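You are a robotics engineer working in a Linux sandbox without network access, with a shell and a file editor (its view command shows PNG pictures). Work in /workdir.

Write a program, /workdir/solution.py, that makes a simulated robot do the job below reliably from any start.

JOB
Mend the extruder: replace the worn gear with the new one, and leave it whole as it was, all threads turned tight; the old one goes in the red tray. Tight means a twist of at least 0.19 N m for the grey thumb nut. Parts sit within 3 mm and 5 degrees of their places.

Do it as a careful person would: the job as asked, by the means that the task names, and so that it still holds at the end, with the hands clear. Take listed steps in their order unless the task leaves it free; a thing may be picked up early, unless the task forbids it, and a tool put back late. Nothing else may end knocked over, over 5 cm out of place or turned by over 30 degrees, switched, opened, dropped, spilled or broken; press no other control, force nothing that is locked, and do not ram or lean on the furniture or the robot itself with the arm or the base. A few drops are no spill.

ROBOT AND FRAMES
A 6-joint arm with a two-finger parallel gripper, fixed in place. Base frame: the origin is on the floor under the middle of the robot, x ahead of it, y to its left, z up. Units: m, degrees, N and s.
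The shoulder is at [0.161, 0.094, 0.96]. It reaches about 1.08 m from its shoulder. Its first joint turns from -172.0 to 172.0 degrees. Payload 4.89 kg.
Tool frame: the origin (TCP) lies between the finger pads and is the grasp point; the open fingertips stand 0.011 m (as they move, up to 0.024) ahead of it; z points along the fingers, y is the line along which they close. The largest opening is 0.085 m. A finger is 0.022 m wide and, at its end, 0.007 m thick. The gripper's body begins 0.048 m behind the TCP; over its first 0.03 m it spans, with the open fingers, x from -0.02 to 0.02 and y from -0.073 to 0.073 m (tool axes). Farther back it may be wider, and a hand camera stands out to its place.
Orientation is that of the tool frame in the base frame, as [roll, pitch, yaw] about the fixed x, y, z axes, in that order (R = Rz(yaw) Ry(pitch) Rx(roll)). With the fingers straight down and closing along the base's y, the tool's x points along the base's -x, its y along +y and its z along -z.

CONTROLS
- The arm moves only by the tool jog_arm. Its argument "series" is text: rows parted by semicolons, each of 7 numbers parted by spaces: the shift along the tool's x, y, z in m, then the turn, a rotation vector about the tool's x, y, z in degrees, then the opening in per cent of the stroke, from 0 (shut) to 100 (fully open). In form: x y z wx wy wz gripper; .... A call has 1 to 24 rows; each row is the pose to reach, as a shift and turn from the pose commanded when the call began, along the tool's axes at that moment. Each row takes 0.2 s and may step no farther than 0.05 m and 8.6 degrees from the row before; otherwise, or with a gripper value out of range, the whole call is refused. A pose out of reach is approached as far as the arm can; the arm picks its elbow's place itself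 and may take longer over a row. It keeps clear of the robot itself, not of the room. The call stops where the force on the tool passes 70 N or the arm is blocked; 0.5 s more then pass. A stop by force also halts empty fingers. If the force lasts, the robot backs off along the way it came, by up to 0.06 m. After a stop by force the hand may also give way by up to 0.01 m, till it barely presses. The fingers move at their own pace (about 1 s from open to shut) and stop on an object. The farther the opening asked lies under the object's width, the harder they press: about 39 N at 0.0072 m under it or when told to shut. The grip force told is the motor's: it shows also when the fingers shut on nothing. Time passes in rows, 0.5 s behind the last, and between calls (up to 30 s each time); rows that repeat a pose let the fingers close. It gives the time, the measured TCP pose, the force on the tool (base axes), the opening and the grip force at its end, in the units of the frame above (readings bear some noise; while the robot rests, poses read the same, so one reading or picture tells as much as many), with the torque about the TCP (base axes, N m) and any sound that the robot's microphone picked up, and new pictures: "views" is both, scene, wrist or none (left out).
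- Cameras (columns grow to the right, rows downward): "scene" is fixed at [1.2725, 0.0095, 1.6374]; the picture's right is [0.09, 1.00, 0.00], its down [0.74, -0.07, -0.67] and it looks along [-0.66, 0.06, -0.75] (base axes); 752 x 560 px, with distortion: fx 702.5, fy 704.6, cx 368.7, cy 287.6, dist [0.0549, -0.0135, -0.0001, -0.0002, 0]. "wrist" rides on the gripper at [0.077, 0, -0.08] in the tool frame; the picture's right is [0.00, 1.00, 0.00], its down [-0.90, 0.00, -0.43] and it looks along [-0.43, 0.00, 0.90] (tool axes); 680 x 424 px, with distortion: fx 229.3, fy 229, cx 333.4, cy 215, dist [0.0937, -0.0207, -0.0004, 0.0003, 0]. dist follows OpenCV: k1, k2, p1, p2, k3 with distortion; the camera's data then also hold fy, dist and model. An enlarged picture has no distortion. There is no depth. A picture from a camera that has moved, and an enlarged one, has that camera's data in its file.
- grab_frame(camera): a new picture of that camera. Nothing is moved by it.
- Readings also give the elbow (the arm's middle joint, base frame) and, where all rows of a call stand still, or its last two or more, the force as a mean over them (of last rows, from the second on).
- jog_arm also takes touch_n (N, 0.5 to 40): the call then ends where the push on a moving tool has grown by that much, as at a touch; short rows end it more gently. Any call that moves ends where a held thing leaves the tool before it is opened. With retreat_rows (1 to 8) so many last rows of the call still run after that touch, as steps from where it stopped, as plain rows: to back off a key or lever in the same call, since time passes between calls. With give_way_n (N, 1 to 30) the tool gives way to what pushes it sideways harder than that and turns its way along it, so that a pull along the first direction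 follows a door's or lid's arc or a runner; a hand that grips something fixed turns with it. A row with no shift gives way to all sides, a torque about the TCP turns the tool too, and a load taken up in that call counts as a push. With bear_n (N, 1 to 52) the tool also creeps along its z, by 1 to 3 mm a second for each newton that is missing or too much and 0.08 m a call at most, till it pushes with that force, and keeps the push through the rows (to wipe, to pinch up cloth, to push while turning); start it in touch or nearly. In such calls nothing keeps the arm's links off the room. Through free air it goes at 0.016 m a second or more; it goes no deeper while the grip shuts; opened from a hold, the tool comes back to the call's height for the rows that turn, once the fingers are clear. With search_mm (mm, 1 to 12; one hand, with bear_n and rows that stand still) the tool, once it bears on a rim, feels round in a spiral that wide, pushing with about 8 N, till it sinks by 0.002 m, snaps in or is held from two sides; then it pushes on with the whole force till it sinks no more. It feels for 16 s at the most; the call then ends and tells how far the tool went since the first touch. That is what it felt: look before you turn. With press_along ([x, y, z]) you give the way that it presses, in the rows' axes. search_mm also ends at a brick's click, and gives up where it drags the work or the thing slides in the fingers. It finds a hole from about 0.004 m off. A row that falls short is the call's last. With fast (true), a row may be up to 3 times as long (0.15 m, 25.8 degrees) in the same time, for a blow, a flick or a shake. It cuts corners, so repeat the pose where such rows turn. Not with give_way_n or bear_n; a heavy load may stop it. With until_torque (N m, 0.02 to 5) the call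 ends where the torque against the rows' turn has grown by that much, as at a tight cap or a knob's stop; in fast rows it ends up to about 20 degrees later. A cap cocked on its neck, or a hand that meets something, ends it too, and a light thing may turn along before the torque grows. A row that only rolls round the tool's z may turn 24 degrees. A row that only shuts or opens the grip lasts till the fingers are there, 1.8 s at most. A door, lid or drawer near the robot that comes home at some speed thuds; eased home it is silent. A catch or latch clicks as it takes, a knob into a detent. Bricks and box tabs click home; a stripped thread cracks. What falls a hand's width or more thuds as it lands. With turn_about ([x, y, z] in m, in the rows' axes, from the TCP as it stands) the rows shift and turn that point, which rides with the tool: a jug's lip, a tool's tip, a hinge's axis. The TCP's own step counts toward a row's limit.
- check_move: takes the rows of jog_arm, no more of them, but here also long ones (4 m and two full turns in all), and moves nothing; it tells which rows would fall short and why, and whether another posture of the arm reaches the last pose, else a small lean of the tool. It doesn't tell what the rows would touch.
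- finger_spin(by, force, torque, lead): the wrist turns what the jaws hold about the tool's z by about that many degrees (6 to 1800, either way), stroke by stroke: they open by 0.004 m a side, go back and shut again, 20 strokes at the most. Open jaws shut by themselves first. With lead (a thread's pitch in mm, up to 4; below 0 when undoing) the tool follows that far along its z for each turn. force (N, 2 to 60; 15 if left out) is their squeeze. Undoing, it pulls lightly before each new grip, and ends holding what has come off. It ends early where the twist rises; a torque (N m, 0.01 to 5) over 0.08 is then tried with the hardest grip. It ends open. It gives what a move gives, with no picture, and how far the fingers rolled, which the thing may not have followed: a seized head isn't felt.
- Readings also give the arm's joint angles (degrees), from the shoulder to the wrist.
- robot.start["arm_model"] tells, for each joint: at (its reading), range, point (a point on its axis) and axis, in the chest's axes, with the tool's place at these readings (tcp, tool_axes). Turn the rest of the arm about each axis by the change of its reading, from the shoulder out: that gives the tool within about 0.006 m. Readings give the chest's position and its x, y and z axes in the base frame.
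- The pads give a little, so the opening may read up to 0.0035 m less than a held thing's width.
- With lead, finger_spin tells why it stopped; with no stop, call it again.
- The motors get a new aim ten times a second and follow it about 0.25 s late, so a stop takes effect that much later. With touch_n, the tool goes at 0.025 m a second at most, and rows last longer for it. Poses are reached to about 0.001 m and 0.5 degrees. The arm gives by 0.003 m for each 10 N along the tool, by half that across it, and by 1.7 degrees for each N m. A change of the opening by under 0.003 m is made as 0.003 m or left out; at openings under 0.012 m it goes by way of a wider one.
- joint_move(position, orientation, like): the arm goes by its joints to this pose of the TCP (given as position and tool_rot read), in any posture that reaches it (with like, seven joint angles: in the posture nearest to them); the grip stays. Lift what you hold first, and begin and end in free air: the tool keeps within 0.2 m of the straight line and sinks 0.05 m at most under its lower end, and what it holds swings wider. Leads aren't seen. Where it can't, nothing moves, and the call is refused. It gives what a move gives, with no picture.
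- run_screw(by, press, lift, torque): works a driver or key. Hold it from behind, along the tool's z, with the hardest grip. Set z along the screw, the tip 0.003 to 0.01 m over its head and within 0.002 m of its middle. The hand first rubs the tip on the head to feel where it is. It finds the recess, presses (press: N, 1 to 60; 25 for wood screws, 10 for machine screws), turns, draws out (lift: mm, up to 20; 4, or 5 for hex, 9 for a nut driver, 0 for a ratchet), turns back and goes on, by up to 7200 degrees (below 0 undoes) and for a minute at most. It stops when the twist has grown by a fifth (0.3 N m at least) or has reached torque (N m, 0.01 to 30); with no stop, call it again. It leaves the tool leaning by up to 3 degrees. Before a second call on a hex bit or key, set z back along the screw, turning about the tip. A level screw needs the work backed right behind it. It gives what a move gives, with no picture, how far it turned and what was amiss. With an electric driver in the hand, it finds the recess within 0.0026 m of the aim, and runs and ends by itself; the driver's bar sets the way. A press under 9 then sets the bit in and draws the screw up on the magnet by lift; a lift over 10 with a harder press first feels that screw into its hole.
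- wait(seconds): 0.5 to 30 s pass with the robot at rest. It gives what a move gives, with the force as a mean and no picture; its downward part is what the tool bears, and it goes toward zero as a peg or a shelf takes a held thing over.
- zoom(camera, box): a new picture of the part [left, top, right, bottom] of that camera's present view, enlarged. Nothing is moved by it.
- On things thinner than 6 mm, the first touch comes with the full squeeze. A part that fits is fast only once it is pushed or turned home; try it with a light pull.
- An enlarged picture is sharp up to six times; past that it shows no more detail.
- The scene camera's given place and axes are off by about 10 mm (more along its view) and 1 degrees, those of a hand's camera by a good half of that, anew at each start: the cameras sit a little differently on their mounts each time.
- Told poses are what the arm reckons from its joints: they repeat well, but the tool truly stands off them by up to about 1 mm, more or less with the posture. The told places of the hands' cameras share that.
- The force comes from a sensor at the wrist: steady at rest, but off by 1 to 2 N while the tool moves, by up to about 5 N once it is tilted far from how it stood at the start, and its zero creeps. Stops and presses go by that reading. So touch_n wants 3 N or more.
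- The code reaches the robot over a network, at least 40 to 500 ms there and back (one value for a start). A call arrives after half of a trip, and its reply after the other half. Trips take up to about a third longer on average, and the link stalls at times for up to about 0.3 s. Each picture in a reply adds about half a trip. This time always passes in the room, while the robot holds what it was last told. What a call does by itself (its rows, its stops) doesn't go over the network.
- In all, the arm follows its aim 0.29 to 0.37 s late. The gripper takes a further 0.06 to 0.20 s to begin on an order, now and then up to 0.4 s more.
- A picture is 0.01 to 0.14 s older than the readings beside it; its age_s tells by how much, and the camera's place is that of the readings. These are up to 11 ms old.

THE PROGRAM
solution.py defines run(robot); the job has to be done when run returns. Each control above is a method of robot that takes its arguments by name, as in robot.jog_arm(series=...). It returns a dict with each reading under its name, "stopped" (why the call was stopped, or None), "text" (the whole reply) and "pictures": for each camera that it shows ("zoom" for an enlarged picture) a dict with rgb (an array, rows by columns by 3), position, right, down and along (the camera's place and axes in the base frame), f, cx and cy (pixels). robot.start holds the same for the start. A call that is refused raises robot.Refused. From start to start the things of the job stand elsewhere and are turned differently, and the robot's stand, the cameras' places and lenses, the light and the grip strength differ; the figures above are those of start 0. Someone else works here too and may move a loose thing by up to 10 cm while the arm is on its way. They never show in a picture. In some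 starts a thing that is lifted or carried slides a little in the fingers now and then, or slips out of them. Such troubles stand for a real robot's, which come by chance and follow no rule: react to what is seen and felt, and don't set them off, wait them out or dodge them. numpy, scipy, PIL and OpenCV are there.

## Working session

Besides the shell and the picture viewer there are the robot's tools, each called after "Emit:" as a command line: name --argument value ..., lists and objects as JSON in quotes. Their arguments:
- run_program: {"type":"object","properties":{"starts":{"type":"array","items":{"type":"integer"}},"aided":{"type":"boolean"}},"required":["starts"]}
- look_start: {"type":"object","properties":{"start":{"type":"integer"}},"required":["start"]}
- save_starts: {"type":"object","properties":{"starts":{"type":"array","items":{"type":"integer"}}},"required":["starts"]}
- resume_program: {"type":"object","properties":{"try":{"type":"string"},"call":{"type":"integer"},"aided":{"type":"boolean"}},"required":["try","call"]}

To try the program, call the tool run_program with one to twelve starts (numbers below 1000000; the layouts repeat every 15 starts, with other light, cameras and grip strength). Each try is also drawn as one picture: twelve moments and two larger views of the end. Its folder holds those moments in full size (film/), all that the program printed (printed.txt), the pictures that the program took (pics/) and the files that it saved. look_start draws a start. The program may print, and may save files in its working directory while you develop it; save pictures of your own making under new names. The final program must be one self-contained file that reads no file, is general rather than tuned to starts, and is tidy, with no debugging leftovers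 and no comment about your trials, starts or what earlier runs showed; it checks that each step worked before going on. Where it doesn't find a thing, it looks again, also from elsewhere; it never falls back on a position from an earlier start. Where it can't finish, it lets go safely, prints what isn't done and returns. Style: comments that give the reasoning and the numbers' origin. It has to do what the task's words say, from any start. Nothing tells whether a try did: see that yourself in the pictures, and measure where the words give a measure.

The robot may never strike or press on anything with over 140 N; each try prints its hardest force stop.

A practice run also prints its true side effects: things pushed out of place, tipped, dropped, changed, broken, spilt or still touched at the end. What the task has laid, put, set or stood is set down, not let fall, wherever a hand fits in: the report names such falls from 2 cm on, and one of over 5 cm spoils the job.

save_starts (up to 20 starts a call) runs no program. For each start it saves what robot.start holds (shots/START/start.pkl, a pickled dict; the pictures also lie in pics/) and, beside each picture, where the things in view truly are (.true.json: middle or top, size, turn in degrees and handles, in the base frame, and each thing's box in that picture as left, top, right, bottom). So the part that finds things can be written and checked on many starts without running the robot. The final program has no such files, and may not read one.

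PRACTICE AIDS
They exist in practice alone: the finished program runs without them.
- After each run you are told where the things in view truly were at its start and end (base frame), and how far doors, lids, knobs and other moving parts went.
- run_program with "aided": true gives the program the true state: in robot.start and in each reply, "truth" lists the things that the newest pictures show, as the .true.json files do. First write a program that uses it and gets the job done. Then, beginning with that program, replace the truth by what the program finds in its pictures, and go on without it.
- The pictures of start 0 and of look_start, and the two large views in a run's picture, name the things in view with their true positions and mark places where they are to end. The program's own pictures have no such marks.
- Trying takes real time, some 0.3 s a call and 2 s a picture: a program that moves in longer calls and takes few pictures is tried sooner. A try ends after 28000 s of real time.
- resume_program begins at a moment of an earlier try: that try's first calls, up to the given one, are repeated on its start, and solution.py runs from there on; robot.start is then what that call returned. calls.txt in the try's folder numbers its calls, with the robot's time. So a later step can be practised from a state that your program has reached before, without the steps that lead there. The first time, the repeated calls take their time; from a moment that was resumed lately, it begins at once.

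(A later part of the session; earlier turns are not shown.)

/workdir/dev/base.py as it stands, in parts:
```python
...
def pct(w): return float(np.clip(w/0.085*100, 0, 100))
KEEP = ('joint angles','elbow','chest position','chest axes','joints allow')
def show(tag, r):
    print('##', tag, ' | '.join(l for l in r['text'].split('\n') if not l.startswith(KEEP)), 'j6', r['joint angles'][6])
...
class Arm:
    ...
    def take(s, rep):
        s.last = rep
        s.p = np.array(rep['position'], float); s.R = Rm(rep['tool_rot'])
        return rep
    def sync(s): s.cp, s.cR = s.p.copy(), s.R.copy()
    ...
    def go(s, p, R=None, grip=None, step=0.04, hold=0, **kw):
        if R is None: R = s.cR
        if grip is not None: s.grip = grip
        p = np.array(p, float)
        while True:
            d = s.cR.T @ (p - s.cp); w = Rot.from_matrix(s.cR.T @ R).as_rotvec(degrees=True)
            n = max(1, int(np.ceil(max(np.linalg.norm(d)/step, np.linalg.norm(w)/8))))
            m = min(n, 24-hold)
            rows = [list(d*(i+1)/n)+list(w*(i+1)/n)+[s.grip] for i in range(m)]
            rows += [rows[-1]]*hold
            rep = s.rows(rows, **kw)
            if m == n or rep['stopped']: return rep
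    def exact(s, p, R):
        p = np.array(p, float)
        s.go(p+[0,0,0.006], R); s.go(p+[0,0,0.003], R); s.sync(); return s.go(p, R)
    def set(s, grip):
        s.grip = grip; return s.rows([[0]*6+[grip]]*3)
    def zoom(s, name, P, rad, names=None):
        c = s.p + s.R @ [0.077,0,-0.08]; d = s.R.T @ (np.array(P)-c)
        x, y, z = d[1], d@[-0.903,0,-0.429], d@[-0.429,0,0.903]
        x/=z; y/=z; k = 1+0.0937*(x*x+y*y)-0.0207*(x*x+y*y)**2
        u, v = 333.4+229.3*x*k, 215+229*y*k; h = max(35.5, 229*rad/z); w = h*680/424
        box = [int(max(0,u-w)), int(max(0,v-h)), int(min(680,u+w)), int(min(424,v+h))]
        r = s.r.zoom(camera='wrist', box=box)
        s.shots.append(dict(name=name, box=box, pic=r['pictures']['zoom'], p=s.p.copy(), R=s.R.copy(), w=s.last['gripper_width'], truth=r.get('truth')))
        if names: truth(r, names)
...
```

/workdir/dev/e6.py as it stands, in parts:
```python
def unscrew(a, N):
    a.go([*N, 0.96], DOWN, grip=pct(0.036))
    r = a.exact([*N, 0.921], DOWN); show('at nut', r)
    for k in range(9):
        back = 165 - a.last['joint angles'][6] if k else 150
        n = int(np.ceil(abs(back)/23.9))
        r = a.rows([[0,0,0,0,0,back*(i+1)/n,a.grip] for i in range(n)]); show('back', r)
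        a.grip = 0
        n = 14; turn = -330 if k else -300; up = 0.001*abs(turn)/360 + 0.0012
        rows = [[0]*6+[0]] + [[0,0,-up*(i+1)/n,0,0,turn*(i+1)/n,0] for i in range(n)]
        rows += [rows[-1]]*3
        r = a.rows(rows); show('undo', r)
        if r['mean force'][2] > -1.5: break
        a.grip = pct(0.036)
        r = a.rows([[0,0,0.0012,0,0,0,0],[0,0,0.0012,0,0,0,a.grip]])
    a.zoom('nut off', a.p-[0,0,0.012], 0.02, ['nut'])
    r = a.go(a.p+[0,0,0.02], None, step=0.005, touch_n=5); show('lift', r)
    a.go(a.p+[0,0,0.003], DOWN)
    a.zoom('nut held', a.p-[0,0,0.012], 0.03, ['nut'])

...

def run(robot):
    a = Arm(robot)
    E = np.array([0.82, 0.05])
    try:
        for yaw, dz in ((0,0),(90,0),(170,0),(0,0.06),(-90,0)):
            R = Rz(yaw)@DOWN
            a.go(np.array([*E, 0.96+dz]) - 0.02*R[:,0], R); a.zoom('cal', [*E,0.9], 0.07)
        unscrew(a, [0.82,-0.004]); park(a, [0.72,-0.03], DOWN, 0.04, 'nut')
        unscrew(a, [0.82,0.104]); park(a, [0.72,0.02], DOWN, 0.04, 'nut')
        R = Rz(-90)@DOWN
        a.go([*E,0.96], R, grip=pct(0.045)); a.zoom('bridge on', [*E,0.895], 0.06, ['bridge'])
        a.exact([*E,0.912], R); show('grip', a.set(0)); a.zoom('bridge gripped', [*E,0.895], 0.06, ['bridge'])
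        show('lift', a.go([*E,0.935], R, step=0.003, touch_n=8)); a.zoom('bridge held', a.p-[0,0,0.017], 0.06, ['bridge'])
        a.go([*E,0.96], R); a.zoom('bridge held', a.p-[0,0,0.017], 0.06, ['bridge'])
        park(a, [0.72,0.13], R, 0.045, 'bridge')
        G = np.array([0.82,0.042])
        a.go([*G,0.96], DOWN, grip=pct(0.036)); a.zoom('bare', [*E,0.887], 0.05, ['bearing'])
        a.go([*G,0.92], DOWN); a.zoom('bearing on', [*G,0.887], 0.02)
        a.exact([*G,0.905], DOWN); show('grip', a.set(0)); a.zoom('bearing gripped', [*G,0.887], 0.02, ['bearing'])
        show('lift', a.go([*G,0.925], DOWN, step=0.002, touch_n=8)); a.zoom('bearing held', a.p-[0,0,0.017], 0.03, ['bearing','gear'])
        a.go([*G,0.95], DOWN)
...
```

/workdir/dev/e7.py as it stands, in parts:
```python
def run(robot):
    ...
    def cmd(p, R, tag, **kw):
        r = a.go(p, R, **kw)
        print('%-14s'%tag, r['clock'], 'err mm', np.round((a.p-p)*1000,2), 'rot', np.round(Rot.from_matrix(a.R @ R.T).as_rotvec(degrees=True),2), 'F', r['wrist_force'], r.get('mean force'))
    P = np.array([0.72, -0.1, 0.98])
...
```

```bash
cd /workdir; for d in $(ls -d runs/* | tail -2); do echo $d; cat $d/printed.txt | sed 's/gripper_width/w/; s/grasp_force/gf/; s/position/p/; s/tool_rot/r/; s/wrist_force/F/; s/mean force/mF/; s/torque/T/'; done; ls -l --time-style=full-iso runs/*/printed.txt | tail -2
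```

```text
runs/008_start0
go             2.6 err mm [0.3 0.8 0.1] rot [-0.1  0.3  0. ] F [-0.5, 0.3, 0.2] None
away           4.6 err mm [0.3 0.3 0.3] rot [-0.27  0.17  0.1 ] F [0.2, -0.5, 0.5] None
back           6.5 err mm [ 0.1 -0.4  0.3] rot [ 0.2 -0.1  0. ] F [-0.3, 0.2, 0.0] None
 same          7.7 err mm [ 0.2 -0.1  0.3] rot [ 0.1 -0.1  0.1] F [0.0, 0.6, 0.2] [-0.02, 0.3, -0.03]
 -3            8.8 err mm [0.  0.1 0.2] rot [ 0.2 -0.1  0.1] F [0.4, 0.2, 0.3] None
 -3            10.0 err mm [0.1 0.2 0.1] rot [ 0.1 -0.1  0.1] F [0.1, -0.3, 0.3] None
 -3 hold       11.5 err mm [0.3 0.1 0.2] rot [ 0.1 -0.1  0.1] F [-0.5, -0.1, 0.7] [-0.17, 0.26, 0.6]
away           13.7 err mm [-0.3  0.7  0. ] rot [ 0.01  0.14 -0.2 ] F [-0.2, 0.3, -0.3] None
back           15.8 err mm [-0.1  0.2 -0.2] rot [ 0.2 -0.1 -0.2] F [0.0, 0.2, 0.2] None
 same          17.0 err mm [ 0.   0.4 -0.2] rot [ 0.2 -0.1 -0.1] F [0.1, 0.6, 0.0] [-0.08, 0.57, 0.09]
 -3            18.1 err mm [ 0.   0.4 -0.3] rot [ 0.2 -0.1 -0.1] F [0.0, 0.4, 0.4] None
 -3            19.3 err mm [0.1 0.5 0.3] rot [ 0.2 -0.1 -0.1] F [0.0, 0.4, 0.2] None
 -3 hold       20.8 err mm [0.  0.4 0.1] rot [ 0.2 -0.1 -0.1] F [-0.1, 0.7, 0.4] [0.05, 0.21, 0.12]
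away           22.8 err mm [-0.2  0.6 -0.8] rot [-0.05  0.22  0.1 ] F [-0.3, -0.1, -0.2] None
back           24.7 err mm [ 0.5  0.  -0.4] rot [ 0.3 -0.1 -0.1] F [-0.2, 0.5, -0.1] None
 same          25.9 err mm [ 0.7  0.3 -0.4] rot [ 0.2 -0.1  0. ] F [0.1, 0.2, 0.2] [0.02, 0.48, 0.09]
 -3            27.0 err mm [ 0.7  0.4 -0.3] rot [ 0.2 -0.1  0. ] F [0.2, 0.5, 0.2] None
 -3            28.1 err mm [ 0.6  0.4 -0.3] rot [ 0.2 -0.1  0. ] F [0.1, 0.1, 0.3] None
 -3 hold       29.7 err mm [ 0.7  0.5 -0.2] rot [ 0.2 -0.1  0. ] F [-0.4, 0.1, -0.1] [0.02, 0.18, 0.07]
away           31.8 err mm [ 0.7  0.3 -0.1] rot [ 0.01  0.14 -0.  ] F [-0.1, 0.0, 0.8] None
back           34.0 err mm [ 0.4  0.2 -0.1] rot [ 0.2 -0.2  0. ] F [-0.2, 0.0, 0.3] None
 same          35.1 err mm [ 0.5  0.5 -0.1] rot [ 0.2 -0.1  0.1] F [0.0, 0.1, 0.4] [-0.19, 0.16, 0.24]
 -3            36.3 err mm [ 0.6  0.5 -0.2] rot [ 0.2 -0.1  0.1] F [0.2, 0.0, 0.4] None
 -3            37.4 err mm [ 0.4  0.4 -0.2] rot [ 0.2 -0.2  0.1] F [0.1, -0.1, 0.4] None
 -3 hold       39.0 err mm [ 0.4  0.5 -0.2] rot [ 0.2 -0.2  0.1] F [0.2, 0.2, 0.5] [0.07, 0.1, 0.38]
away           40.9 err mm [ 0.4 -0.1 -0.3] rot [ 0.01  0.14 -0.1 ] F [-0.1, 0.2, 0.1] None
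back hold      43.4 err mm [ 0.5  0.  -0.1] rot [ 0.2 -0.1  0.1] F [0.1, 0.2, 0.1] [-0.1, 0.0, 0.04]
away           45.6 err mm [ 0.1  0.  -0.4] rot [ 0.01  0.14 -0.1 ] F [-0.6, 0.0, -0.1] None
back hold      48.3 err mm [-0.1  0.4 -0.6] rot [-0.2 -0.1 -0. ] F [-0.2, 0.0, 0.2] [-0.29, -0.16, 0.09]
away           50.5 err mm [0.3 0.7 0.1] rot [ 0.14 -0.01  0.  ] F [-0.2, 0.2, -0.2] None
back hold      53.2 err mm [ 0.2  0.3 -0.1] rot [-0.1  0.1  0. ] F [-0.1, 0.6, 0.3] [-0.15, 0.32, 0.06]
away           55.3 err mm [ 0.2 -0.1  0.1] rot [-0.06  0.08  0.  ] F [-0.5, 0.5, 0.2] None
back hold      58.1 err mm [ 0.8  0.2 -0.1] rot [ 0.1 -0.1  0.1] F [-0.6, 0.1, 0.2] [-0.23, 0.01, 0.12]
smallrot       59.2 err mm [ 0.8  0.2 -0.1] rot [ 0.08 -0.07 -0.03] F [-0.2, 0.1, 0.1] None
smallrot       60.4 err mm [ 1.   0.2 -0.3] rot [0.08 0.01 0.03] F [-0.4, 0.1, 0.2] None
smallrot       61.5 err mm [0.8 0.1 0.1] rot [-0.16 -0.29  0.24] F [-0.2, 0.4, 0.0] None
smallrot       62.7 err mm [0.7 0.  0. ] rot [-0.15  0.12  0.09] F [-0.3, 0.1, 0.3] None
smallrot       63.8 err mm [ 0.5  0.4 -0.1] rot [ 0.06 -0.06 -0.25] F [0.1, -0.1, -0.1] None
smallrot       65.0 err mm [0.7 0.2 0. ] rot [0.25 0.01 0.06] F [-0.3, -0.5, -0.1] None
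smallrot       66.1 err mm [0.7 0.4 0. ] rot [-0.08  0.19  0.03] F [0.2, 0.0, -0.3] None
smallrot       67.2 err mm [0.7 0.3 0.3] rot [ 0.23 -0.07 -0.07] F [-0.4, 0.0, 0.4] None
smallxy        68.4 err mm [0.15 0.45 0.3 ] rot [-0.  -0.1 -0. ] F [-0.1, 0.1, 0.5] None
smallxy        69.5 err mm [-0.03 -0.14  0.2 ] rot [-0.  -0.2 -0. ] F [-0.2, 0.1, 0.2] None
smallxy        70.7 err mm [0.33 0.49 0.1 ] rot [-0.  -0.1 -0. ] F [0.1, -0.1, -0.5] None
smallxy        71.8 err mm [0.5 0.5 0.3] rot [-0.  -0.1 -0. ] F [-0.1, -0.2, -0.1] None
smallxy        73.0 err mm [-0.02  0.13  0.4 ] rot [-0.  -0.1 -0. ] F [0.0, 0.0, -0.2] None
smallxy        74.1 err mm [0.99 0.22 0.6 ] rot [-0.  -0.2 -0. ] F [-0.3, 0.0, -0.1] None
smallxy        75.2 err mm [0.73 0.46 0.2 ] rot [-0.  -0.1 -0. ] F [0.2, 0.0, 0.3] None
smallxy        76.4 err mm [-0.19  0.75  0.1 ] rot [-0.  -0.1 -0. ] F [-0.1, 0.2, 0.0] None
up             77.5 err mm [0.1 0.5 0.1] rot [-0.  -0.2 -0. ] F [-0.4, 0.3, 0.3] None
down slow      80.7 err mm [0.2 0.4 0. ] rot [-0.  -0.1 -0. ] F [0.0, 0.1, 0.6] None
up             81.8 err mm [0.1 0.4 0.4] rot [-0.  -0.2 -0. ] F [-0.3, 0.7, -0.1] None
down slow      85.0 err mm [-0.1  0.4  0.3] rot [-0.  -0.1 -0. ] F [-0.4, -0.1, 0.3] None
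up             86.1 err mm [-0.2  0.5  0. ] rot [-0.  -0.2 -0. ] F [-0.4, 0.1, 0.0] None
down slow      89.2 err mm [0.8 0.5 0.1] rot [-0.  -0.1 -0. ] F [-0.1, -0.1, 0.1] None
up             90.4 err mm [ 0.6  0.7 -0.3] rot [-0.  -0.2 -0. ] F [0.0, -0.5, -0.1] None
down slow      93.5 err mm [0.4 0.6 0.4] rot [-0.  -0.1 -0. ] F [0.1, -0.1, 0.2] None
up             94.7 err mm [0.3 0.5 0.3] rot [-0.  -0.2 -0. ] F [-0.2, 0.4, 0.1] None
down slow      97.8 err mm [0.4 0.7 0.1] rot [-0.  -0.1 -0. ] F [0.0, -0.4, 0.8] None
up             99.0 err mm [0.3 0.5 0.1] rot [-0.  -0.2 -0. ] F [0.1, -0.3, 0.0] None
down slow      102.1 err mm [ 0.1  0.3 -0.5] rot [-0.  -0.1 -0. ] F [0.1, 0.2, 0.4] None
up             103.3 err mm [0.1 0.8 0.3] rot [-0.  -0.2 -0. ] F [0.0, -0.2, 0.3] None
down touch     106.4 err mm [ 0.4  0.4 -0.1] rot [-0.  -0.1 -0. ] F [-0.3, 0.0, 0.0] None
up             107.6 err mm [0.2 0.6 0.7] rot [-0.  -0.2 -0. ] F [0.3, 0.2, 0.1] None
down touch     110.7 err mm [0.1 0.7 0.1] rot [-0.  -0.1 -0. ] F [0.2, 0.1, 0.6] None
up             111.8 err mm [-0.1  0.7  0.2] rot [-0.  -0.2 -0. ] F [0.2, -0.1, 0.2] None
down touch     115.0 err mm [0.8 0.5 0.4] rot [-0.  -0.1 -0. ] F [-0.4, -0.4, 0.0] None
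up             116.2 err mm [0.6 0.5 0.4] rot [-0.  -0.2 -0. ] F [0.0, 0.1, -0.3] None
down touch     119.3 err mm [0.4 0.5 0. ] rot [-0.  -0.1 -0. ] F [-0.3, 0.0, 0.5] None
## spin clock: 125.6 | p: [0.7204, -0.0992, 0.9799] | r: [179.9, 0.0, -24.5] | F: [0.1, 0.0, 0.5] | T: [0.01, 0.0, 0.0] | w: 0.0428 | gf: 0.1 | out of reach, approached as far as the arm can: row 14 (row 14: joint 6 at its end (1 is at the shoulder); short by 0.001 m and 10.0 degrees) j6 -175.6
[ 0.4  0.8 -0.1]
## spin clock: 130.0 | p: [0.7204, -0.0986, 0.9801] | r: [179.9, 0.2, 5.4] | F: [0.0, -0.3, 0.0] | mF: [0.01, -0.16, 0.19] | T: [0.04, -0.01, 0.01] | w: 0.0428 | gf: 0.1 j6 154.6
[0.4 1.4 0.1]
## spin clock: 134.3 | p: [0.7205, -0.0984, 0.9803] | r: [179.8, -0.1, -24.8] | F: [0.3, -0.4, 0.2] | mF: [0.16, -0.27, 0.08] | T: [0.05, 0.03, 0.01] | w: 0.0428 | gf: 0.1 j6 -175.2
[0.5 1.6 0.3]
## spin clock: 138.6 | p: [0.7203, -0.0985, 0.9801] | r: [-179.9, 0.0, 5.2] | F: [0.0, -0.7, 0.4] | mF: [0.1, -0.46, 0.14] | T: [0.1, 0.0, 0.0] | w: 0.0428 | gf: 0.0 j6 154.7
[0.3 1.5 0.1]
runs/008_start15
go             2.2 err mm [0.1 0.3 0. ] rot [ 0.1  0.1 -0.1] F [-0.5, -0.4, 0.0] None
away           4.2 err mm [ 0.   0.2 -0.2] rot [-0.13  0.15 -0.1 ] F [-0.6, -0.4, -0.1] None
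back           6.2 err mm [-0.3 -0.2  0.2] rot [ 0.1 -0.1  0.1] F [-0.4, 0.2, -0.3] None
 same          7.3 err mm [0.  0.3 0.1] rot [-0.  -0.   0.2] F [-0.1, 0.1, 0.3] [-0.26, 0.32, -0.32]
 -3            8.5 err mm [-0.2  0.3  0. ] rot [-0.  -0.   0.2] F [-0.7, 0.1, -0.1] None
 -3            9.7 err mm [-0.1  0.7  0.2] rot [-0.  -0.   0.2] F [-0.4, 0.1, -0.2] None
 -3 hold       11.2 err mm [ 0.1  0.4 -0.2] rot [-0.  -0.   0.2] F [-0.7, -0.2, -0.2] [-0.48, -0.06, -0.26]
away           13.4 err mm [-0.1  0.6 -0.2] rot [-0.21  0.09  0.  ] F [-0.2, -0.3, -0.4] None
back           15.6 err mm [ 0.4  0.1 -0.2] rot [ 0.1 -0.1 -0.2] F [0.0, 0.6, -0.4] None
 same          16.7 err mm [ 0.5  0.4 -0.3] rot [ 0.1 -0.  -0.1] F [0.0, 0.6, -0.3] [0.08, 0.54, -0.29]
 -3            17.9 err mm [ 0.5  0.5 -0.2] rot [ 0.1 -0.  -0.1] F [0.0, 0.1, -0.4] None
 -3            19.1 err mm [0.4 0.3 0.2] rot [ 0.1 -0.  -0.1] F [-0.2, -0.4, 0.3] None
 -3 hold       20.6 err mm [0.4 0.3 0.4] rot [ 0.1 -0.  -0.1] F [-0.4, 0.2, 0.2] [-0.32, -0.09, 0.31]
away           22.8 err mm [-0.4  0.2 -0.2] rot [-0.13  0.15 -0.1 ] F [-0.7, -0.1, -0.3] None
back           24.9 err mm [0.4 0.4 0.1] rot [ 0.2 -0.1  0.1] F [-0.3, 0.2, 0.1] None
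 same          26.1 err mm [0.5 0.6 0.1] rot [ 0.1 -0.1  0.2] F [-0.2, 0.6, 0.0] [-0.16, 0.37, 0.01]
 -3            27.3 err mm [0.3 0.7 0. ] rot [ 0.1 -0.1  0.2] F [-0.1, 0.0, -0.1] None
 -3            28.4 err mm [0.5 0.9 0.1] rot [ 0.1 -0.1  0.2] F [-0.2, 0.0, -0.5] None
 -3 hold       30.0 err mm [0.5 0.7 0.2] rot [ 0.1 -0.1  0.2] F [-0.3, 0.3, 0.1] [-0.29, 0.01, 0.02]
away           32.2 err mm [-0.1  0.8 -0.3] rot [-0.13  0.15  0.1 ] F [-0.2, 0.1, 0.1] None
back           34.3 err mm [-0.2  0.5  0. ] rot [ 0.2 -0.1  0. ] F [-0.1, 0.0, -0.3] None
 same          35.5 err mm [-0.2  0.6 -0.2] rot [ 0.1 -0.1  0. ] F [-0.4, 0.2, -0.2] [-0.34, 0.3, -0.47]
 -3            36.7 err mm [0.  0.6 0.2] rot [ 0.1 -0.1  0. ] F [-0.4, -0.1, -0.4] None
 -3            37.8 err mm [-0.1  0.6  0. ] rot [ 0.1 -0.1  0. ] F [-0.3, 0.2, -0.2] None
 -3 hold       39.4 err mm [-0.1  0.6 -0.1] rot [ 0.1 -0.1  0. ] F [0.0, 0.1, -0.2] [-0.06, 0.26, 0.07]
away           41.4 err mm [0.2 0.6 0. ] rot [-0.13  0.15  0.2 ] F [-0.7, 0.1, -0.5] None
back hold      43.9 err mm [0.4 0.3 0.4] rot [0.2 0.  0.3] F [-0.8, 0.5, -0.4] [-0.65, 0.07, -0.54]
away           45.9 err mm [0.3 0.7 0. ] rot [-0.05  0.22  0.1 ] F [-0.4, 0.1, -0.4] None
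back hold      48.8 err mm [0.2 0.4 0.1] rot [ 0.2 -0.  -0.1] F [-0.2, -0.1, 0.3] [-0.1, 0.08, -0.43]
away           50.7 err mm [ 0.   0.7 -0.3] rot [-0.05  0.22  0.2 ] F [-0.3, -0.5, -0.2] None
back hold      53.3 err mm [ 0.7  0.8 -0.3] rot [0.3 0.  0.1] F [0.1, 0.3, 0.0] [-0.26, -0.18, 0.07]
away           55.2 err mm [ 0.6  1.1 -0.2] rot [-0.13  0.15  0.1 ] F [-0.8, 0.2, -0.4] None
back hold      57.8 err mm [0.5 0.5 0.4] rot [0.2 0.  0.3] F [0.4, 0.6, -0.2] [-0.03, 0.32, -0.06]
smallrot       59.0 err mm [0.5 0.5 0.4] rot [0.17 0.03 0.17] F [0.1, 0.5, 0.1] None
smallrot       60.1 err mm [0.7 0.4 0.1] rot [0.18 0.11 0.23] F [-0.2, 0.7, 0.2] None
smallrot       61.3 err mm [1.  0.5 0.2] rot [-0.06 -0.19 -0.06] F [-0.3, 0.5, 0.4] None
smallrot       62.6 err mm [ 0.4  0.9 -0.1] rot [-0.15 -0.08  0.19] F [-0.4, 0.5, 0.0] None
smallrot       63.7 err mm [ 0.3  0.5 -0.1] rot [ 0.16 -0.06 -0.15] F [-0.6, -0.2, 0.1] None
smallrot       64.9 err mm [0.5 0.6 0.1] rot [-0.15  0.01 -0.24] F [-0.2, 0.0, 0.4] None
smallrot       66.1 err mm [0.3 0.6 0.1] rot [-0.18  0.19  0.23] F [-0.4, -0.3, 0.2] None
smallrot       67.2 err mm [0.3 0.4 0.1] rot [ 0.03 -0.17  0.13] F [-0.2, -0.3, 0.0] None
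smallxy        68.4 err mm [ 0.75 -0.05  0.2 ] rot [ 0.3 -0.3  0.2] F [-0.4, 0.2, -0.3] None
smallxy        69.6 err mm [0.47 0.16 0.3 ] rot [ 0.3 -0.3  0.2] F [-0.1, 0.5, -0.3] None
smallxy        70.7 err mm [0.63 0.69 0.2 ] rot [ 0.3 -0.3  0.2] F [-0.2, 0.0, -0.2] None
smallxy        71.9 err mm [ 0.6 -0.1  0. ] rot [ 0.3 -0.3  0.2] F [0.1, 0.0, -0.4] None
smallxy        73.0 err mm [0.18 0.33 0.  ] rot [ 0.3 -0.3  0.2] F [-0.2, 0.1, -1.0] None
smallxy        74.2 err mm [0.19 0.32 0.1 ] rot [ 0.3 -0.3  0.2] F [-0.3, -0.2, -0.6] None
smallxy        75.4 err mm [0.63 0.46 0.  ] rot [ 0.3 -0.3  0.2] F [-0.4, 0.1, -0.5] None
smallxy        76.5 err mm [0.21 0.65 0.2 ] rot [ 0.3 -0.3  0.2] F [-0.5, 0.2, -0.9] None
up             77.7 err mm [0.  0.6 0.3] rot [-0.2 -0.1  0.2] F [-0.4, 0.1, -0.1] None
down slow      80.9 err mm [0.2 0.6 0.2] rot [-0.2 -0.1  0.2] F [-0.7, 0.2, 0.0] None
up             82.0 err mm [0.1 0.6 0. ] rot [-0.2 -0.1  0.2] F [-0.4, 0.1, -0.5] None
down slow      85.2 err mm [ 0.6  0.4 -0.1] rot [-0.2 -0.1  0.2] F [-0.5, -0.1, 0.1] None
up             86.4 err mm [0.4 0.4 0.4] rot [-0.2 -0.1  0.2] F [-0.7, 0.1, -0.7] None
down slow      89.5 err mm [0.4 0.5 0.1] rot [-0.2 -0.1  0.2] F [-0.8, 0.2, -0.2] None
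up             90.7 err mm [0.1 0.5 0.1] rot [-0.2 -0.1  0.2] F [-0.7, 0.0, -0.5] None
down slow      93.8 err mm [0.1 0.5 0.1] rot [-0.2 -0.1  0.2] F [-0.2, 0.3, 0.5] None
up             95.0 err mm [0.1 0.7 0.1] rot [-0.2 -0.1  0.2] F [-0.8, 0.1, -0.4] None
down slow      98.2 err mm [ 0.2  0.3 -0.1] rot [-0.2 -0.1  0.2] F [-0.9, 0.1, 0.1] None
up             99.3 err mm [0.2 0.4 0.3] rot [-0.2 -0.1  0.2] F [-0.3, 0.2, 0.0] None
down slow      102.5 err mm [0.2 0.7 0.1] rot [-0.2 -0.1  0.2] F [-0.5, 0.0, 0.0] None
up             103.7 err mm [ 0.   0.6 -0.2] rot [-0.2 -0.1  0.2] F [-0.4, 0.2, -0.5] None
down touch     106.8 err mm [0.5 0.5 0.1] rot [-0.2 -0.1  0.2] F [-0.4, 0.1, -0.2] None
up             108.0 err mm [0.4 0.6 0.3] rot [-0.2 -0.1  0.2] F [-0.8, 0.1, -0.2] None
down touch     111.2 err mm [0.3 0.4 0.3] rot [-0.2 -0.1  0.2] F [-0.6, 0.2, 0.0] None
up             112.3 err mm [ 0.   0.5 -0.2] rot [-0.2 -0.1  0.2] F [-0.2, -0.1, 0.0] None
down touch     115.5 err mm [0.3 0.8 0.3] rot [-0.2 -0.1  0.2] F [-0.7, 0.0, 0.3] None
up             116.7 err mm [0.  0.6 0.1] rot [-0.2 -0.1  0.2] F [-0.5, 0.7, -0.7] None
down touch     119.8 err mm [ 0.8  0.6 -0.1] rot [-0.2 -0.1  0.2] F [-0.2, 0.5, 0.4] None
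## spin clock: 126.1 | p: [0.7207, -0.0986, 0.98] | r: [179.8, 0.0, -24.6] | F: [-0.4, 0.0, -0.2] | T: [-0.01, -0.07, -0.01] | w: 0.0428 | gf: 0.1 | out of reach, approached as far as the arm can: row 14 (row 14: joint 6 at its end (1 is at the shoulder); short by 0.001 m and 10.0 degrees) j6 -175.4
[0.7 1.4 0. ]
## spin clock: 130.5 | p: [0.7206, -0.0987, 0.9801] | r: [-179.8, 0.1, 5.4] | F: [-0.3, 0.4, -0.2] | mF: [-0.09, 0.26, -0.33] | T: [-0.08, -0.03, 0.01] | w: 0.0428 | gf: 0.0 j6 154.5
[0.6 1.3 0.1]
## spin clock: 134.9 | p: [0.7207, -0.0987, 0.9802] | r: [-180.0, 0.0, -24.7] | F: [-0.7, -0.1, 0.1] | mF: [-0.47, 0.22, -0.18] | T: [0.01, -0.11, 0.0] | w: 0.0428 | gf: 0.1 j6 -175.4
[0.7 1.3 0.2]
## spin clock: 139.2 | p: [0.7206, -0.0986, 0.9802] | r: [180.0, 0.2, 5.4] | F: [-0.5, 0.3, 0.0] | mF: [-0.53, 0.25, -0.24] | T: [-0.07, -0.06, -0.02] | w: 0.0428 | gf: 0.0 j6 154.6
[0.6 1.4 0.2]
-rw-r--r-- 1 agent agent  7402 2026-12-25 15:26:25.453450707 +0000 runs/008_start0/printed.txt
-rw-r--r-- 1 agent agent  7437 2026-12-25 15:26:26.025450735 +0000 runs/008_start15/printed.txt
```

```bash
cd /workdir; python3 -c "
import numpy as np
rng=np.random.default_rng(0)
for k in range(8): rng.normal(size=3)
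o=np.array([rng.normal(size=2)*0.5 for k in range(8)])
e0=np.array([[0.15,0.45],[-0.03,-0.14],[0.33,0.49],[0.5,0.5],[-0.02,0.13],[0.99,0.22],[0.73,0.46],[-0.19,0.75]])
e1=np.array([[0.75,-0.05],[0.47,0.16],[0.63,0.69],[0.6,-0.1],[0.18,0.33],[0.19,0.32],[0.63,0.46],[0.21,0.65]])
print(np.round(np.hstack([o,o+e0,o+e1]),2))
"
```

```text
[[ 0.45  0.05  0.6   0.5   1.2  -0.  ]
 [-0.37 -0.46 -0.4  -0.6   0.1  -0.3 ]
 [-0.23  0.11  0.1   0.6   0.4   0.8 ]
 [-0.5  -0.1  -0.    0.4   0.1  -0.2 ]
 [-0.08  0.27 -0.1   0.4   0.1   0.6 ]
 [ 0.11  0.18  1.1   0.4   0.3   0.5 ]
 [-0.33 -0.06  0.4   0.4   0.3   0.4 ]
 [ 0.39  0.75  0.2   1.5   0.6   1.4 ]]
```

```bash
cd /workdir; python3 - <<'EOF'
s=open('dev/base.py').read()
s=s.replace("""            if m == n or rep['stopped']: return rep
""","""            if rep['stopped'] and 'touch_n' not in kw: show('STOP', rep); raise RuntimeError('stopped')
            if m == n or rep['stopped']: return rep
""")
s=s.replace("""        s.go(p+[0,0,0.006], R); s.go(p+[0,0,0.003], R); s.sync(); return s.go(p, R)
""","""        s.go(p+[0,0,0.002], R)
        for k in range(6):
            e = s.p[:2]-p[:2]
            if np.linalg.norm(e) < 0.00025 and k%2==0: break
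            s.sync(); s.go(p+[0,0,0.002*(k%2)], R)
            if np.linalg.norm(s.p[:2]-p[:2]) < 0.00025 and k%2==0: print('exact', k, np.round((s.p-p)*1000,2)); return s.last
        r = s.go([*s.cp[:2], p[2]]); print('exact', k, np.round((s.p-p)*1000,2)); return r
""")
open('dev/base.py','w').write(s)
s=open('dev/e6.py').read()
i=s.index('        n = 14;'); j=s.index("    a.zoom('nut off'")
s=s[:i]+"""        n = 14; turn = -330 if k else -300; up = 0.001*abs(turn)/360
        rows = [[0]*6+[0]] + [[0,0,-up*(i+1)/n,0,0,turn*(i+1)/n,0] for i in range(n)]
        rows += [rows[-1]]*2
        r = a.rows(rows); show('undo', r)
        if k >= 4:
            r = a.rows([[0,0,-0.0008*min(5,i+1),0,0,0,0] for i in range(7)], touch_n=3); show('pull', r)
            if not r['stopped']: break
        a.grip = pct(0.036)
        r = a.rows([[0,0,0,0,0,0,a.grip]])
    else: raise RuntimeError('nut not off')
"""+s[j:]
s=s.replace("show('lift', r)\n","show('lift', r)\n    if r['stopped']: raise RuntimeError('x')\n")
s=s.replace("show('lift', a.go(","lift(a.go(")
s=s.replace("def run(","def lift(r):\n    show('lift', r)\n    if r['stopped']: raise RuntimeError('lift')\n\ndef run(")
open('dev/e6.py','w').write(s)
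EOF
cat dev/base.py dev/e6.py > solution.py
```

```text
(no output)
```

Emit:
run_program --starts '[0]' --aided true

```text
start 0: the program ran to its end; ended at 329 s after 168 calls; force stops 0; side effects: none; picture: runs/009_start0/film.png
truly, at the start (base frame, m): new gear middle [0.785, -0.1, 0.811], turned -34.0 degrees; blue bridge middle [0.82, 0.05, 0.891], turned -90.0 degrees; grey thumb nut middle [0.82, 0.104, 0.902], turned -90.0 degrees; grey thumb nut middle [0.82, -0.004, 0.902], turned -90.0 degrees; worn gear middle [0.82, 0.042, 0.869], turned -90.0 degrees; tray top [0.79, -0.245, 0.804], turned -90.0 degrees
truly, at the end (base frame, m): new gear middle [0.785, -0.1, 0.811], turned -34.0 degrees; ball bearing middle [0.709, -0.08, 0.803], turned -90.0 degrees; blue bridge middle [0.72, 0.13, 0.804], turned -90.0 degrees; grey thumb nut middle [0.721, 0.02, 0.807], turned -135.0 degrees; grey thumb nut middle [0.721, -0.03, 0.807], turned -126.0 degrees; worn gear middle [0.791, -0.245, 0.815], turned -90.0 degrees; tray top [0.79, -0.245, 0.804], turned -90.0 degrees; extruder middle [0.82, 0.05, 0.851], turned -90.0 degrees; grey printed cover middle [0.975, 0.11, 0.815], turned -90.0 degrees; sanding block middle [0.99, -0.05, 0.815], turned -75.0 degrees; hex key middle [1.07, 0.09, 0.802], turned -85.0 degrees; green misprint middle [1.03, 0.195, 0.817], turned -90.0 degrees; purple misprint middle [1.01, 0.25, 0.818], turned -90.0 degrees; red tray middle [0.79, -0.245, 0.81], turned -90.0 degrees; extruder leaflet middle [0.781, 0.343, 0.8], turned -91.0 degrees; brass insert of the orange mount middle [1.14, 0.08, 0.824], slid to 0.0 (shut 0.0, open 0.01)
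truly, parts that move: brass insert of the orange mount slides from 0 (shut) to 10 (open) mm: 0 at the start, 0 to 0 on the way, 0 at the end; kitchen scale tare button slides from 0 (shut) to 2 (open) mm: -0 at the start, -0 to -0 on the way, -0 at the end
 [0.82, 0.042, 0.884] -90.0 0
exact 5 [-0.1 -0.3 -0.3]
## grip clock: 272.2 | position: [0.82, 0.0417, 0.9048] | tool_rot: [-179.9, -0.1, 179.6] | wrist_force: [0.1, 0.6, 1.4] | mean force: [0.11, 0.15, 0.91] | torque: [-0.08, -0.01, 0.03] | gripper_width: 0.022 | grasp_force: 38.8 j6 -6.6
   T ball bearing [0.82, 0.042, 0.884] -90.0 0
## lift clock: 275.8 | position: [0.8197, 0.0418, 0.9249] | tool_rot: [-179.9, 0.0, 179.6] | wrist_force: [-0.1, 0.5, 0.0] | torque: [-0.07, -0.02, 0.0] | gripper_width: 0.022 | grasp_force: 38.4 j6 -6.6
   T new gear [0.785, -0.1, 0.811] -34.0 0
   T ball bearing [0.82, 0.042, 0.903] -90.0 0
   T worn gear [0.82, 0.042, 0.869] -90.0 0
## touch clock: 283.3 | position: [0.7091, -0.0802, 0.8251] | tool_rot: [-179.9, -0.1, 179.6] | wrist_force: [0.0, 0.0, 1.2] | torque: [-0.03, -0.04, 0.01] | gripper_width: 0.022 | grasp_force: 38.6 | stopped in row 8: the force on the tool changed by as much as was asked; the commanded pose now lies on the row's line, as far along as the tool got j6 -18.4
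## open clock: 285.3 | position: [0.709, -0.0802, 0.8251] | tool_rot: [-179.9, -0.1, 179.6] | wrist_force: [-0.2, 0.8, 0.7] | mean force: [-0.05, 0.47, 0.71] | torque: [-0.13, -0.03, 0.01] | gripper_width: 0.0356 | grasp_force: 0.0 j6 -18.4
   T ball bearing [0.709, -0.08, 0.803] -90.0 0
   T new gear [0.785, -0.1, 0.811] -34.0 0
   T worn gear [0.82, 0.042, 0.869] -90.0 0
exact 5 [-0.4  0.1  0.1]
## grip clock: 303.9 | position: [0.8196, 0.0422, 0.8952] | tool_rot: [179.6, 0.0, -179.9] | wrist_force: [-0.1, 0.7, 1.2] | mean force: [-0.16, 0.38, 1.04] | torque: [-0.09, -0.02, 0.01] | gripper_width: 0.022 | grasp_force: 38.3 j6 -7.2
   T new gear [0.785, -0.1, 0.811] -34.0 0
   T worn gear [0.82, 0.042, 0.869] -90.0 0
## lift clock: 309.9 | position: [0.8196, 0.0419, 0.9396] | tool_rot: [179.6, 0.0, -179.9] | wrist_force: [0.1, 0.5, 0.0] | torque: [-0.08, 0.01, -0.01] | gripper_width: 0.022 | grasp_force: 38.9 j6 -7.2
   T new gear [0.785, -0.1, 0.811] -34.0 0
   T worn gear [0.82, 0.042, 0.913] -90.0 0
## touch clock: 318.6 | position: [0.7903, -0.245, 0.8416] | tool_rot: [179.9, 0.0, -179.8] | wrist_force: [-0.5, 0.5, 1.0] | torque: [-0.04, -0.08, 0.02] | gripper_width: 0.022 | grasp_force: 39.0 | stopped in row 9: the force on the tool changed by as much as was asked; the commanded pose now lies on the row's line, as far along as the tool got j6 -28.8
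   T new gear [0.785, -0.1, 0.811] -34.0 0
   T worn gear [0.791, -0.245, 0.815] -90.0 0
```

```bash
cd /workdir; cat > dev/last.sh <<'EOF'
#!/bin/bash
d=$(ls -d /workdir/runs/* | tail -1); echo $d; cat $d/printed.txt | sed 's/gripper_width/w/; s/grasp_force/gf/; s/position/p/; s/tool_rot/r/; s/wrist_force/F/; s/mean force/mF/; s/torque/T/; s/the force on the tool changed by as much.*tool got/TOUCH/'
EOF
chmod +x dev/last.sh; dev/last.sh | grep -v '## back'
```

```text
/workdir/runs/009_start0
exact 5 [ 0.9 -0.3  0.1]
## at nut clock: 33.4 | p: [0.8209, -0.0043, 0.9211] | r: [179.7, 0.0, 179.9] | F: [-0.5, 0.3, 0.0] | T: [-0.05, -0.08, 0.01] | w: 0.036 | gf: 0.1 j6 -10.5
## undo clock: 40.5 | p: [0.8202, -0.0043, 0.9222] | r: [179.9, 0.2, -29.9] | F: [0.0, 0.3, 0.2] | mF: [-0.38, 0.67, 0.25] | T: [-0.05, 0.0, 0.02] | w: 0.026 | gf: 38.9 j6 -160.5
## undo clock: 50.3 | p: [0.8205, -0.0044, 0.9227] | r: [-180.0, 0.1, -25.4] | F: [0.1, 0.5, -0.1] | mF: [0.13, -0.28, 0.15] | T: [-0.02, -0.07, 0.02] | w: 0.026 | gf: 39.0 j6 -165.1
## undo clock: 60.6 | p: [0.8203, -0.0044, 0.9238] | r: [179.9, 0.3, -25.6] | F: [1.3, 0.3, 0.1] | mF: [0.45, 0.39, 0.12] | T: [-0.26, 0.17, 0.04] | w: 0.026 | gf: 38.3 j6 -164.9
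## undo clock: 70.8 | p: [0.8203, -0.0042, 0.9245] | r: [-180.0, 0.0, -25.5] | F: [0.7, 0.2, -0.1] | mF: [0.22, -0.71, 0.06] | T: [-0.01, 0.01, 0.01] | w: 0.026 | gf: 37.9 j6 -165.0
## undo clock: 80.8 | p: [0.8203, -0.0044, 0.9258] | r: [-179.9, 0.0, -25.6] | F: [-0.1, -0.2, 0.3] | mF: [-0.17, -0.01, 0.33] | T: [0.05, -0.02, 0.0] | w: 0.026 | gf: 38.3 j6 -164.9
## pull clock: 82.5 | p: [0.8203, -0.0044, 0.9258] | r: [-179.9, 0.0, -25.6] | F: [-0.9, 0.1, -0.8] | T: [0.0, -0.02, 0.01] | w: 0.026 | gf: 38.8 | stopped in row 5: TOUCH j6 -164.9
## undo clock: 92.5 | p: [0.8205, -0.0045, 0.927] | r: [180.0, 0.1, -25.4] | F: [0.1, -0.5, 0.4] | mF: [-0.12, -0.92, 0.25] | T: [-0.03, 0.02, 0.0] | w: 0.0256 | gf: 38.2 j6 -165.1
## pull clock: 94.2 | p: [0.8205, -0.0045, 0.927] | r: [180.0, 0.1, -25.5] | F: [-0.4, -0.2, -0.4] | T: [-0.01, 0.06, 0.02] | w: 0.0256 | gf: 38.8 | stopped in row 4: TOUCH j6 -165.0
## undo clock: 104.0 | p: [0.8205, -0.0044, 0.928] | r: [-179.9, 0.1, -25.3] | F: [0.1, -0.5, 0.3] | mF: [0.0, -0.18, 0.3] | T: [0.05, 0.01, 0.02] | w: 0.0256 | gf: 38.5 j6 -165.2
## pull clock: 106.4 | p: [0.8203, -0.0042, 0.9321] | r: [-179.9, 0.1, -25.3] | F: [0.4, 0.1, 0.0] | mF: [0.22, -0.28, 0.16] | T: [-0.02, 0.04, 0.01] | w: 0.0256 | gf: 38.6 j6 -165.2
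   T grey thumb nut [0.82, 0.104, 0.902] -90.0 0
   T grey thumb nut [0.82, -0.004, 0.913] 29.0 0
## lift clock: 108.8 | p: [0.8205, -0.0042, 0.9522] | r: [-179.9, 0.1, -25.3] | F: [-0.2, 0.3, -0.1] | T: [-0.06, -0.01, 0.01] | w: 0.0256 | gf: 38.9 j6 -165.2
   T grey thumb nut [0.82, 0.104, 0.902] -90.0 0
   T grey thumb nut [0.821, -0.004, 0.936] -126.0 0
## touch clock: 119.5 | p: [0.7205, -0.0296, 0.8262] | r: [179.9, 0.1, 180.0] | F: [0.2, -0.1, 0.8] | T: [0.01, 0.0, 0.03] | w: 0.0256 | gf: 38.8 | stopped in row 8: TOUCH j6 -14.3
## open clock: 121.5 | p: [0.7205, -0.0296, 0.8262] | r: [179.9, 0.2, 180.0] | F: [0.4, -0.1, 0.6] | mF: [0.32, 0.08, 0.41] | T: [0.01, 0.05, 0.02] | w: 0.0408 | gf: 0.1 j6 -14.3
   T grey thumb nut [0.82, 0.104, 0.902] -90.0 0
   T grey thumb nut [0.721, -0.03, 0.807] -126.0 0
exact 5 [ 0.4 -0.6  0.3]
## at nut clock: 135.8 | p: [0.8204, 0.1034, 0.9213] | r: [179.7, -0.2, -180.0] | F: [0.0, -0.1, 0.2] | T: [0.01, -0.02, 0.01] | w: 0.0356 | gf: 0.1 j6 -2.4
## undo clock: 142.8 | p: [0.82, 0.1037, 0.922] | r: [-180.0, 0.3, -29.9] | F: [0.2, -0.2, 0.5] | mF: [0.59, 0.19, 0.38] | T: [0.05, -0.03, 0.0] | w: 0.026 | gf: 38.7 j6 -152.4
## undo clock: 152.8 | p: [0.8202, 0.1038, 0.9228] | r: [179.9, 0.4, -17.3] | F: [0.6, 0.3, 0.2] | mF: [0.69, 0.52, 0.27] | T: [0.02, 0.04, 0.02] | w: 0.0252 | gf: 38.8 j6 -165.0
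## undo clock: 162.7 | p: [0.8201, 0.104, 0.9239] | r: [180.0, 0.3, -17.2] | F: [0.4, 0.7, 0.2] | mF: [0.47, 0.68, 0.64] | T: [-0.01, 0.01, -0.02] | w: 0.0252 | gf: 38.8 j6 -165.1
## undo clock: 172.8 | p: [0.8203, 0.1036, 0.9246] | r: [179.9, 0.3, -17.5] | F: [0.3, 0.3, 0.5] | mF: [0.94, 0.8, 0.77] | T: [0.0, -0.03, 0.0] | w: 0.0252 | gf: 38.8 j6 -164.8
## undo clock: 182.6 | p: [0.8202, 0.1039, 0.9255] | r: [-180.0, 0.2, -17.5] | F: [0.4, 0.7, 0.3] | mF: [0.43, 0.76, 0.41] | T: [-0.06, 0.01, 0.0] | w: 0.0252 | gf: 38.7 j6 -164.8
## pull clock: 184.1 | p: [0.8202, 0.1039, 0.9255] | r: [-180.0, 0.2, -17.5] | F: [-0.9, 0.6, 0.4] | T: [-0.09, -0.05, 0.01] | w: 0.0252 | gf: 38.9 | stopped in row 4: TOUCH j6 -164.8
## undo clock: 194.1 | p: [0.8202, 0.1037, 0.9264] | r: [180.0, 0.5, -17.0] | F: [1.2, 1.9, 0.3] | mF: [0.82, 1.11, 0.81] | T: [-0.27, 0.06, 0.02] | w: 0.0252 | gf: 39.0 j6 -165.3
## pull clock: 195.7 | p: [0.8202, 0.1037, 0.9264] | r: [-179.9, 0.6, -17.0] | F: [0.0, 0.2, 0.5] | T: [-0.01, 0.04, 0.0] | w: 0.0252 | gf: 38.6 | stopped in row 4: TOUCH j6 -165.3
## undo clock: 205.7 | p: [0.8201, 0.1036, 0.9269] | r: [-180.0, 0.4, -17.6] | F: [-0.5, 0.5, 0.3] | mF: [-0.3, 0.38, 0.5] | T: [-0.07, -0.08, 0.01] | w: 0.0252 | gf: 39.0 j6 -164.7
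## pull clock: 208.1 | p: [0.8201, 0.1034, 0.931] | r: [-180.0, 0.4, -17.7] | F: [0.2, 0.3, 0.3] | mF: [0.1, 0.37, 0.33] | T: [-0.05, 0.02, 0.0] | w: 0.0252 | gf: 38.4 j6 -164.7
   T grey thumb nut [0.82, 0.104, 0.912] 28.0 1
   T grey thumb nut [0.721, -0.03, 0.807] -126.0 0
## lift clock: 210.3 | p: [0.82, 0.1035, 0.9512] | r: [-180.0, 0.4, -17.7] | F: [0.0, -0.3, 0.6] | T: [0.03, -0.01, -0.01] | w: 0.0252 | gf: 38.7 j6 -164.7
   T grey thumb nut [0.82, 0.103, 0.936] -135.0 1
   T grey thumb nut [0.721, -0.03, 0.807] -126.0 0
## touch clock: 221.4 | p: [0.7202, 0.0199, 0.8258] | r: [-179.9, 0.4, 180.0] | F: [0.3, 0.1, 0.6] | T: [-0.02, 0.02, 0.02] | w: 0.0252 | gf: 38.5 | stopped in row 8: TOUCH j6 -9.9
## open clock: 223.4 | p: [0.7202, 0.0199, 0.8258] | r: [-179.9, 0.4, 180.0] | F: [-0.1, 0.1, 0.0] | mF: [-0.06, 0.28, 0.53] | T: [-0.03, -0.02, 0.02] | w: 0.04 | gf: 0.0 j6 -9.9
   T grey thumb nut [0.721, 0.02, 0.807] -135.0 0
   T grey thumb nut [0.721, -0.03, 0.807] -126.0 0
   T blue bridge [0.82, 0.05, 0.892] -90.0 0
exact 4 [ 0.  -0.2  0.3]
## grip clock: 239.6 | p: [0.82, 0.0507, 0.9117] | r: [-179.7, -0.2, 90.0] | F: [-0.2, 0.0, 1.0] | mF: [-0.04, 0.31, 0.77] | T: [0.0, -0.04, 0.02] | w: 0.0281 | gf: 39.0 j6 83.6
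   T blue bridge [0.82, 0.05, 0.892] -90.0 0
## lift clock: 242.5 | p: [0.8201, 0.0507, 0.9347] | r: [-179.8, -0.2, 90.0] | F: [-0.5, 0.7, 0.3] | T: [-0.1, -0.07, -0.01] | w: 0.0281 | gf: 38.7 j6 83.6
   T blue bridge [0.82, 0.05, 0.915] -90.0 0
   T blue bridge [0.82, 0.05, 0.94] -90.0 0
## touch clock: 250.4 | p: [0.7202, 0.1307, 0.8243] | r: [-180.0, -0.2, 90.0] | F: [-0.2, 0.2, 1.5] | T: [-0.01, -0.08, 0.01] | w: 0.0281 | gf: 39.0 | stopped in row 8: TOUCH j6 89.6
## open clock: 252.4 | p: [0.7202, 0.1307, 0.8244] | r: [-180.0, -0.1, 90.0] | F: [-0.6, 0.2, 1.2] | mF: [-0.4, 0.33, 0.96] | T: [-0.05, -0.1, 0.02] | w: 0.0452 | gf: 0.2 j6 89.7
   T blue bridge [0.72, 0.13, 0.804] -90.0 0
   T ball bearing [0.82, 0.042, 0.884] -90.0 0
exact 5 [-0.1 -0.3 -0.3]
## grip clock: 272.2 | p: [0.82, 0.0417, 0.9048] | r: [-179.9, -0.1, 179.6] | F: [0.1, 0.6, 1.4] | mF: [0.11, 0.15, 0.91] | T: [-0.08, -0.01, 0.03] | w: 0.022 | gf: 38.8 j6 -6.6
   T ball bearing [0.82, 0.042, 0.884] -90.0 0
## lift clock: 275.8 | p: [0.8197, 0.0418, 0.9249] | r: [-179.9, 0.0, 179.6] | F: [-0.1, 0.5, 0.0] | T: [-0.07, -0.02, 0.0] | w: 0.022 | gf: 38.4 j6 -6.6
   T new gear [0.785, -0.1, 0.811] -34.0 0
   T ball bearing [0.82, 0.042, 0.903] -90.0 0
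   T worn gear [0.82, 0.042, 0.869] -90.0 0
## touch clock: 283.3 | p: [0.7091, -0.0802, 0.8251] | r: [-179.9, -0.1, 179.6] | F: [0.0, 0.0, 1.2] | T: [-0.03, -0.04, 0.01] | w: 0.022 | gf: 38.6 | stopped in row 8: TOUCH j6 -18.4
## open clock: 285.3 | p: [0.709, -0.0802, 0.8251] | r: [-179.9, -0.1, 179.6] | F: [-0.2, 0.8, 0.7] | mF: [-0.05, 0.47, 0.71] | T: [-0.13, -0.03, 0.01] | w: 0.0356 | gf: 0.0 j6 -18.4
   T ball bearing [0.709, -0.08, 0.803] -90.0 0
   T new gear [0.785, -0.1, 0.811] -34.0 0
   T worn gear [0.82, 0.042, 0.869] -90.0 0
exact 5 [-0.4  0.1  0.1]
## grip clock: 303.9 | p: [0.8196, 0.0422, 0.8952] | r: [179.6, 0.0, -179.9] | F: [-0.1, 0.7, 1.2] | mF: [-0.16, 0.38, 1.04] | T: [-0.09, -0.02, 0.01] | w: 0.022 | gf: 38.3 j6 -7.2
   T new gear [0.785, -0.1, 0.811] -34.0 0
   T worn gear [0.82, 0.042, 0.869] -90.0 0
## lift clock: 309.9 | p: [0.8196, 0.0419, 0.9396] | r: [179.6, 0.0, -179.9] | F: [0.1, 0.5, 0.0] | T: [-0.08, 0.01, -0.01] | w: 0.022 | gf: 38.9 j6 -7.2
   T new gear [0.785, -0.1, 0.811] -34.0 0
   T worn gear [0.82, 0.042, 0.913] -90.0 0
## touch clock: 318.6 | p: [0.7903, -0.245, 0.8416] | r: [179.9, 0.0, -179.8] | F: [-0.5, 0.5, 1.0] | T: [-0.04, -0.08, 0.02] | w: 0.022 | gf: 39.0 | stopped in row 9: TOUCH j6 -28.8
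   T new gear [0.785, -0.1, 0.811] -34.0 0
   T worn gear [0.791, -0.245, 0.815] -90.0 0
```

```bash
cd /workdir; cat > dev/sheet.py <<'EOF'
import sys,pickle,cv2,numpy as np
def sheet(ims,names,out,cols=3,w=510):
    h=int(w*424/680); T=[]
    for im,n in zip(ims,names):
        s=min(w/im.shape[1],h/im.shape[0]); x=cv2.resize(im,None,fx=s,fy=s,interpolation=cv2.INTER_AREA)
        t=np.zeros((h,w,3),np.uint8); t[:x.shape[0],:x.shape[1]]=x[:h,:w]
        cv2.putText(t,n,(4,16),0,0.55,(255,255,0),2); T.append(t)
    while len(T)%cols: T.append(np.zeros((h,w,3),np.uint8))
    cv2.imwrite(out,np.vstack([np.hstack(T[i:i+cols]) for i in range(0,len(T),cols)])[:,:,::-1])
if __name__=='__main__':
    S=pickle.load(open(sys.argv[1],'rb')); a,b=int(sys.argv[2]),int(sys.argv[3])
    idx=range(a,min(b,len(S)))
    sheet([S[i]['pic']['rgb'] for i in idx],['%d %s'%(i,S[i]['name']) for i in idx],sys.argv[4])
EOF
python3 dev/sheet.py runs/009_start0/shots.pkl 0 15 pics/a.png;python3 dev/sheet.py runs/009_start0/shots.pkl 15 30 pics/b.png
```

```text
(no output)
```

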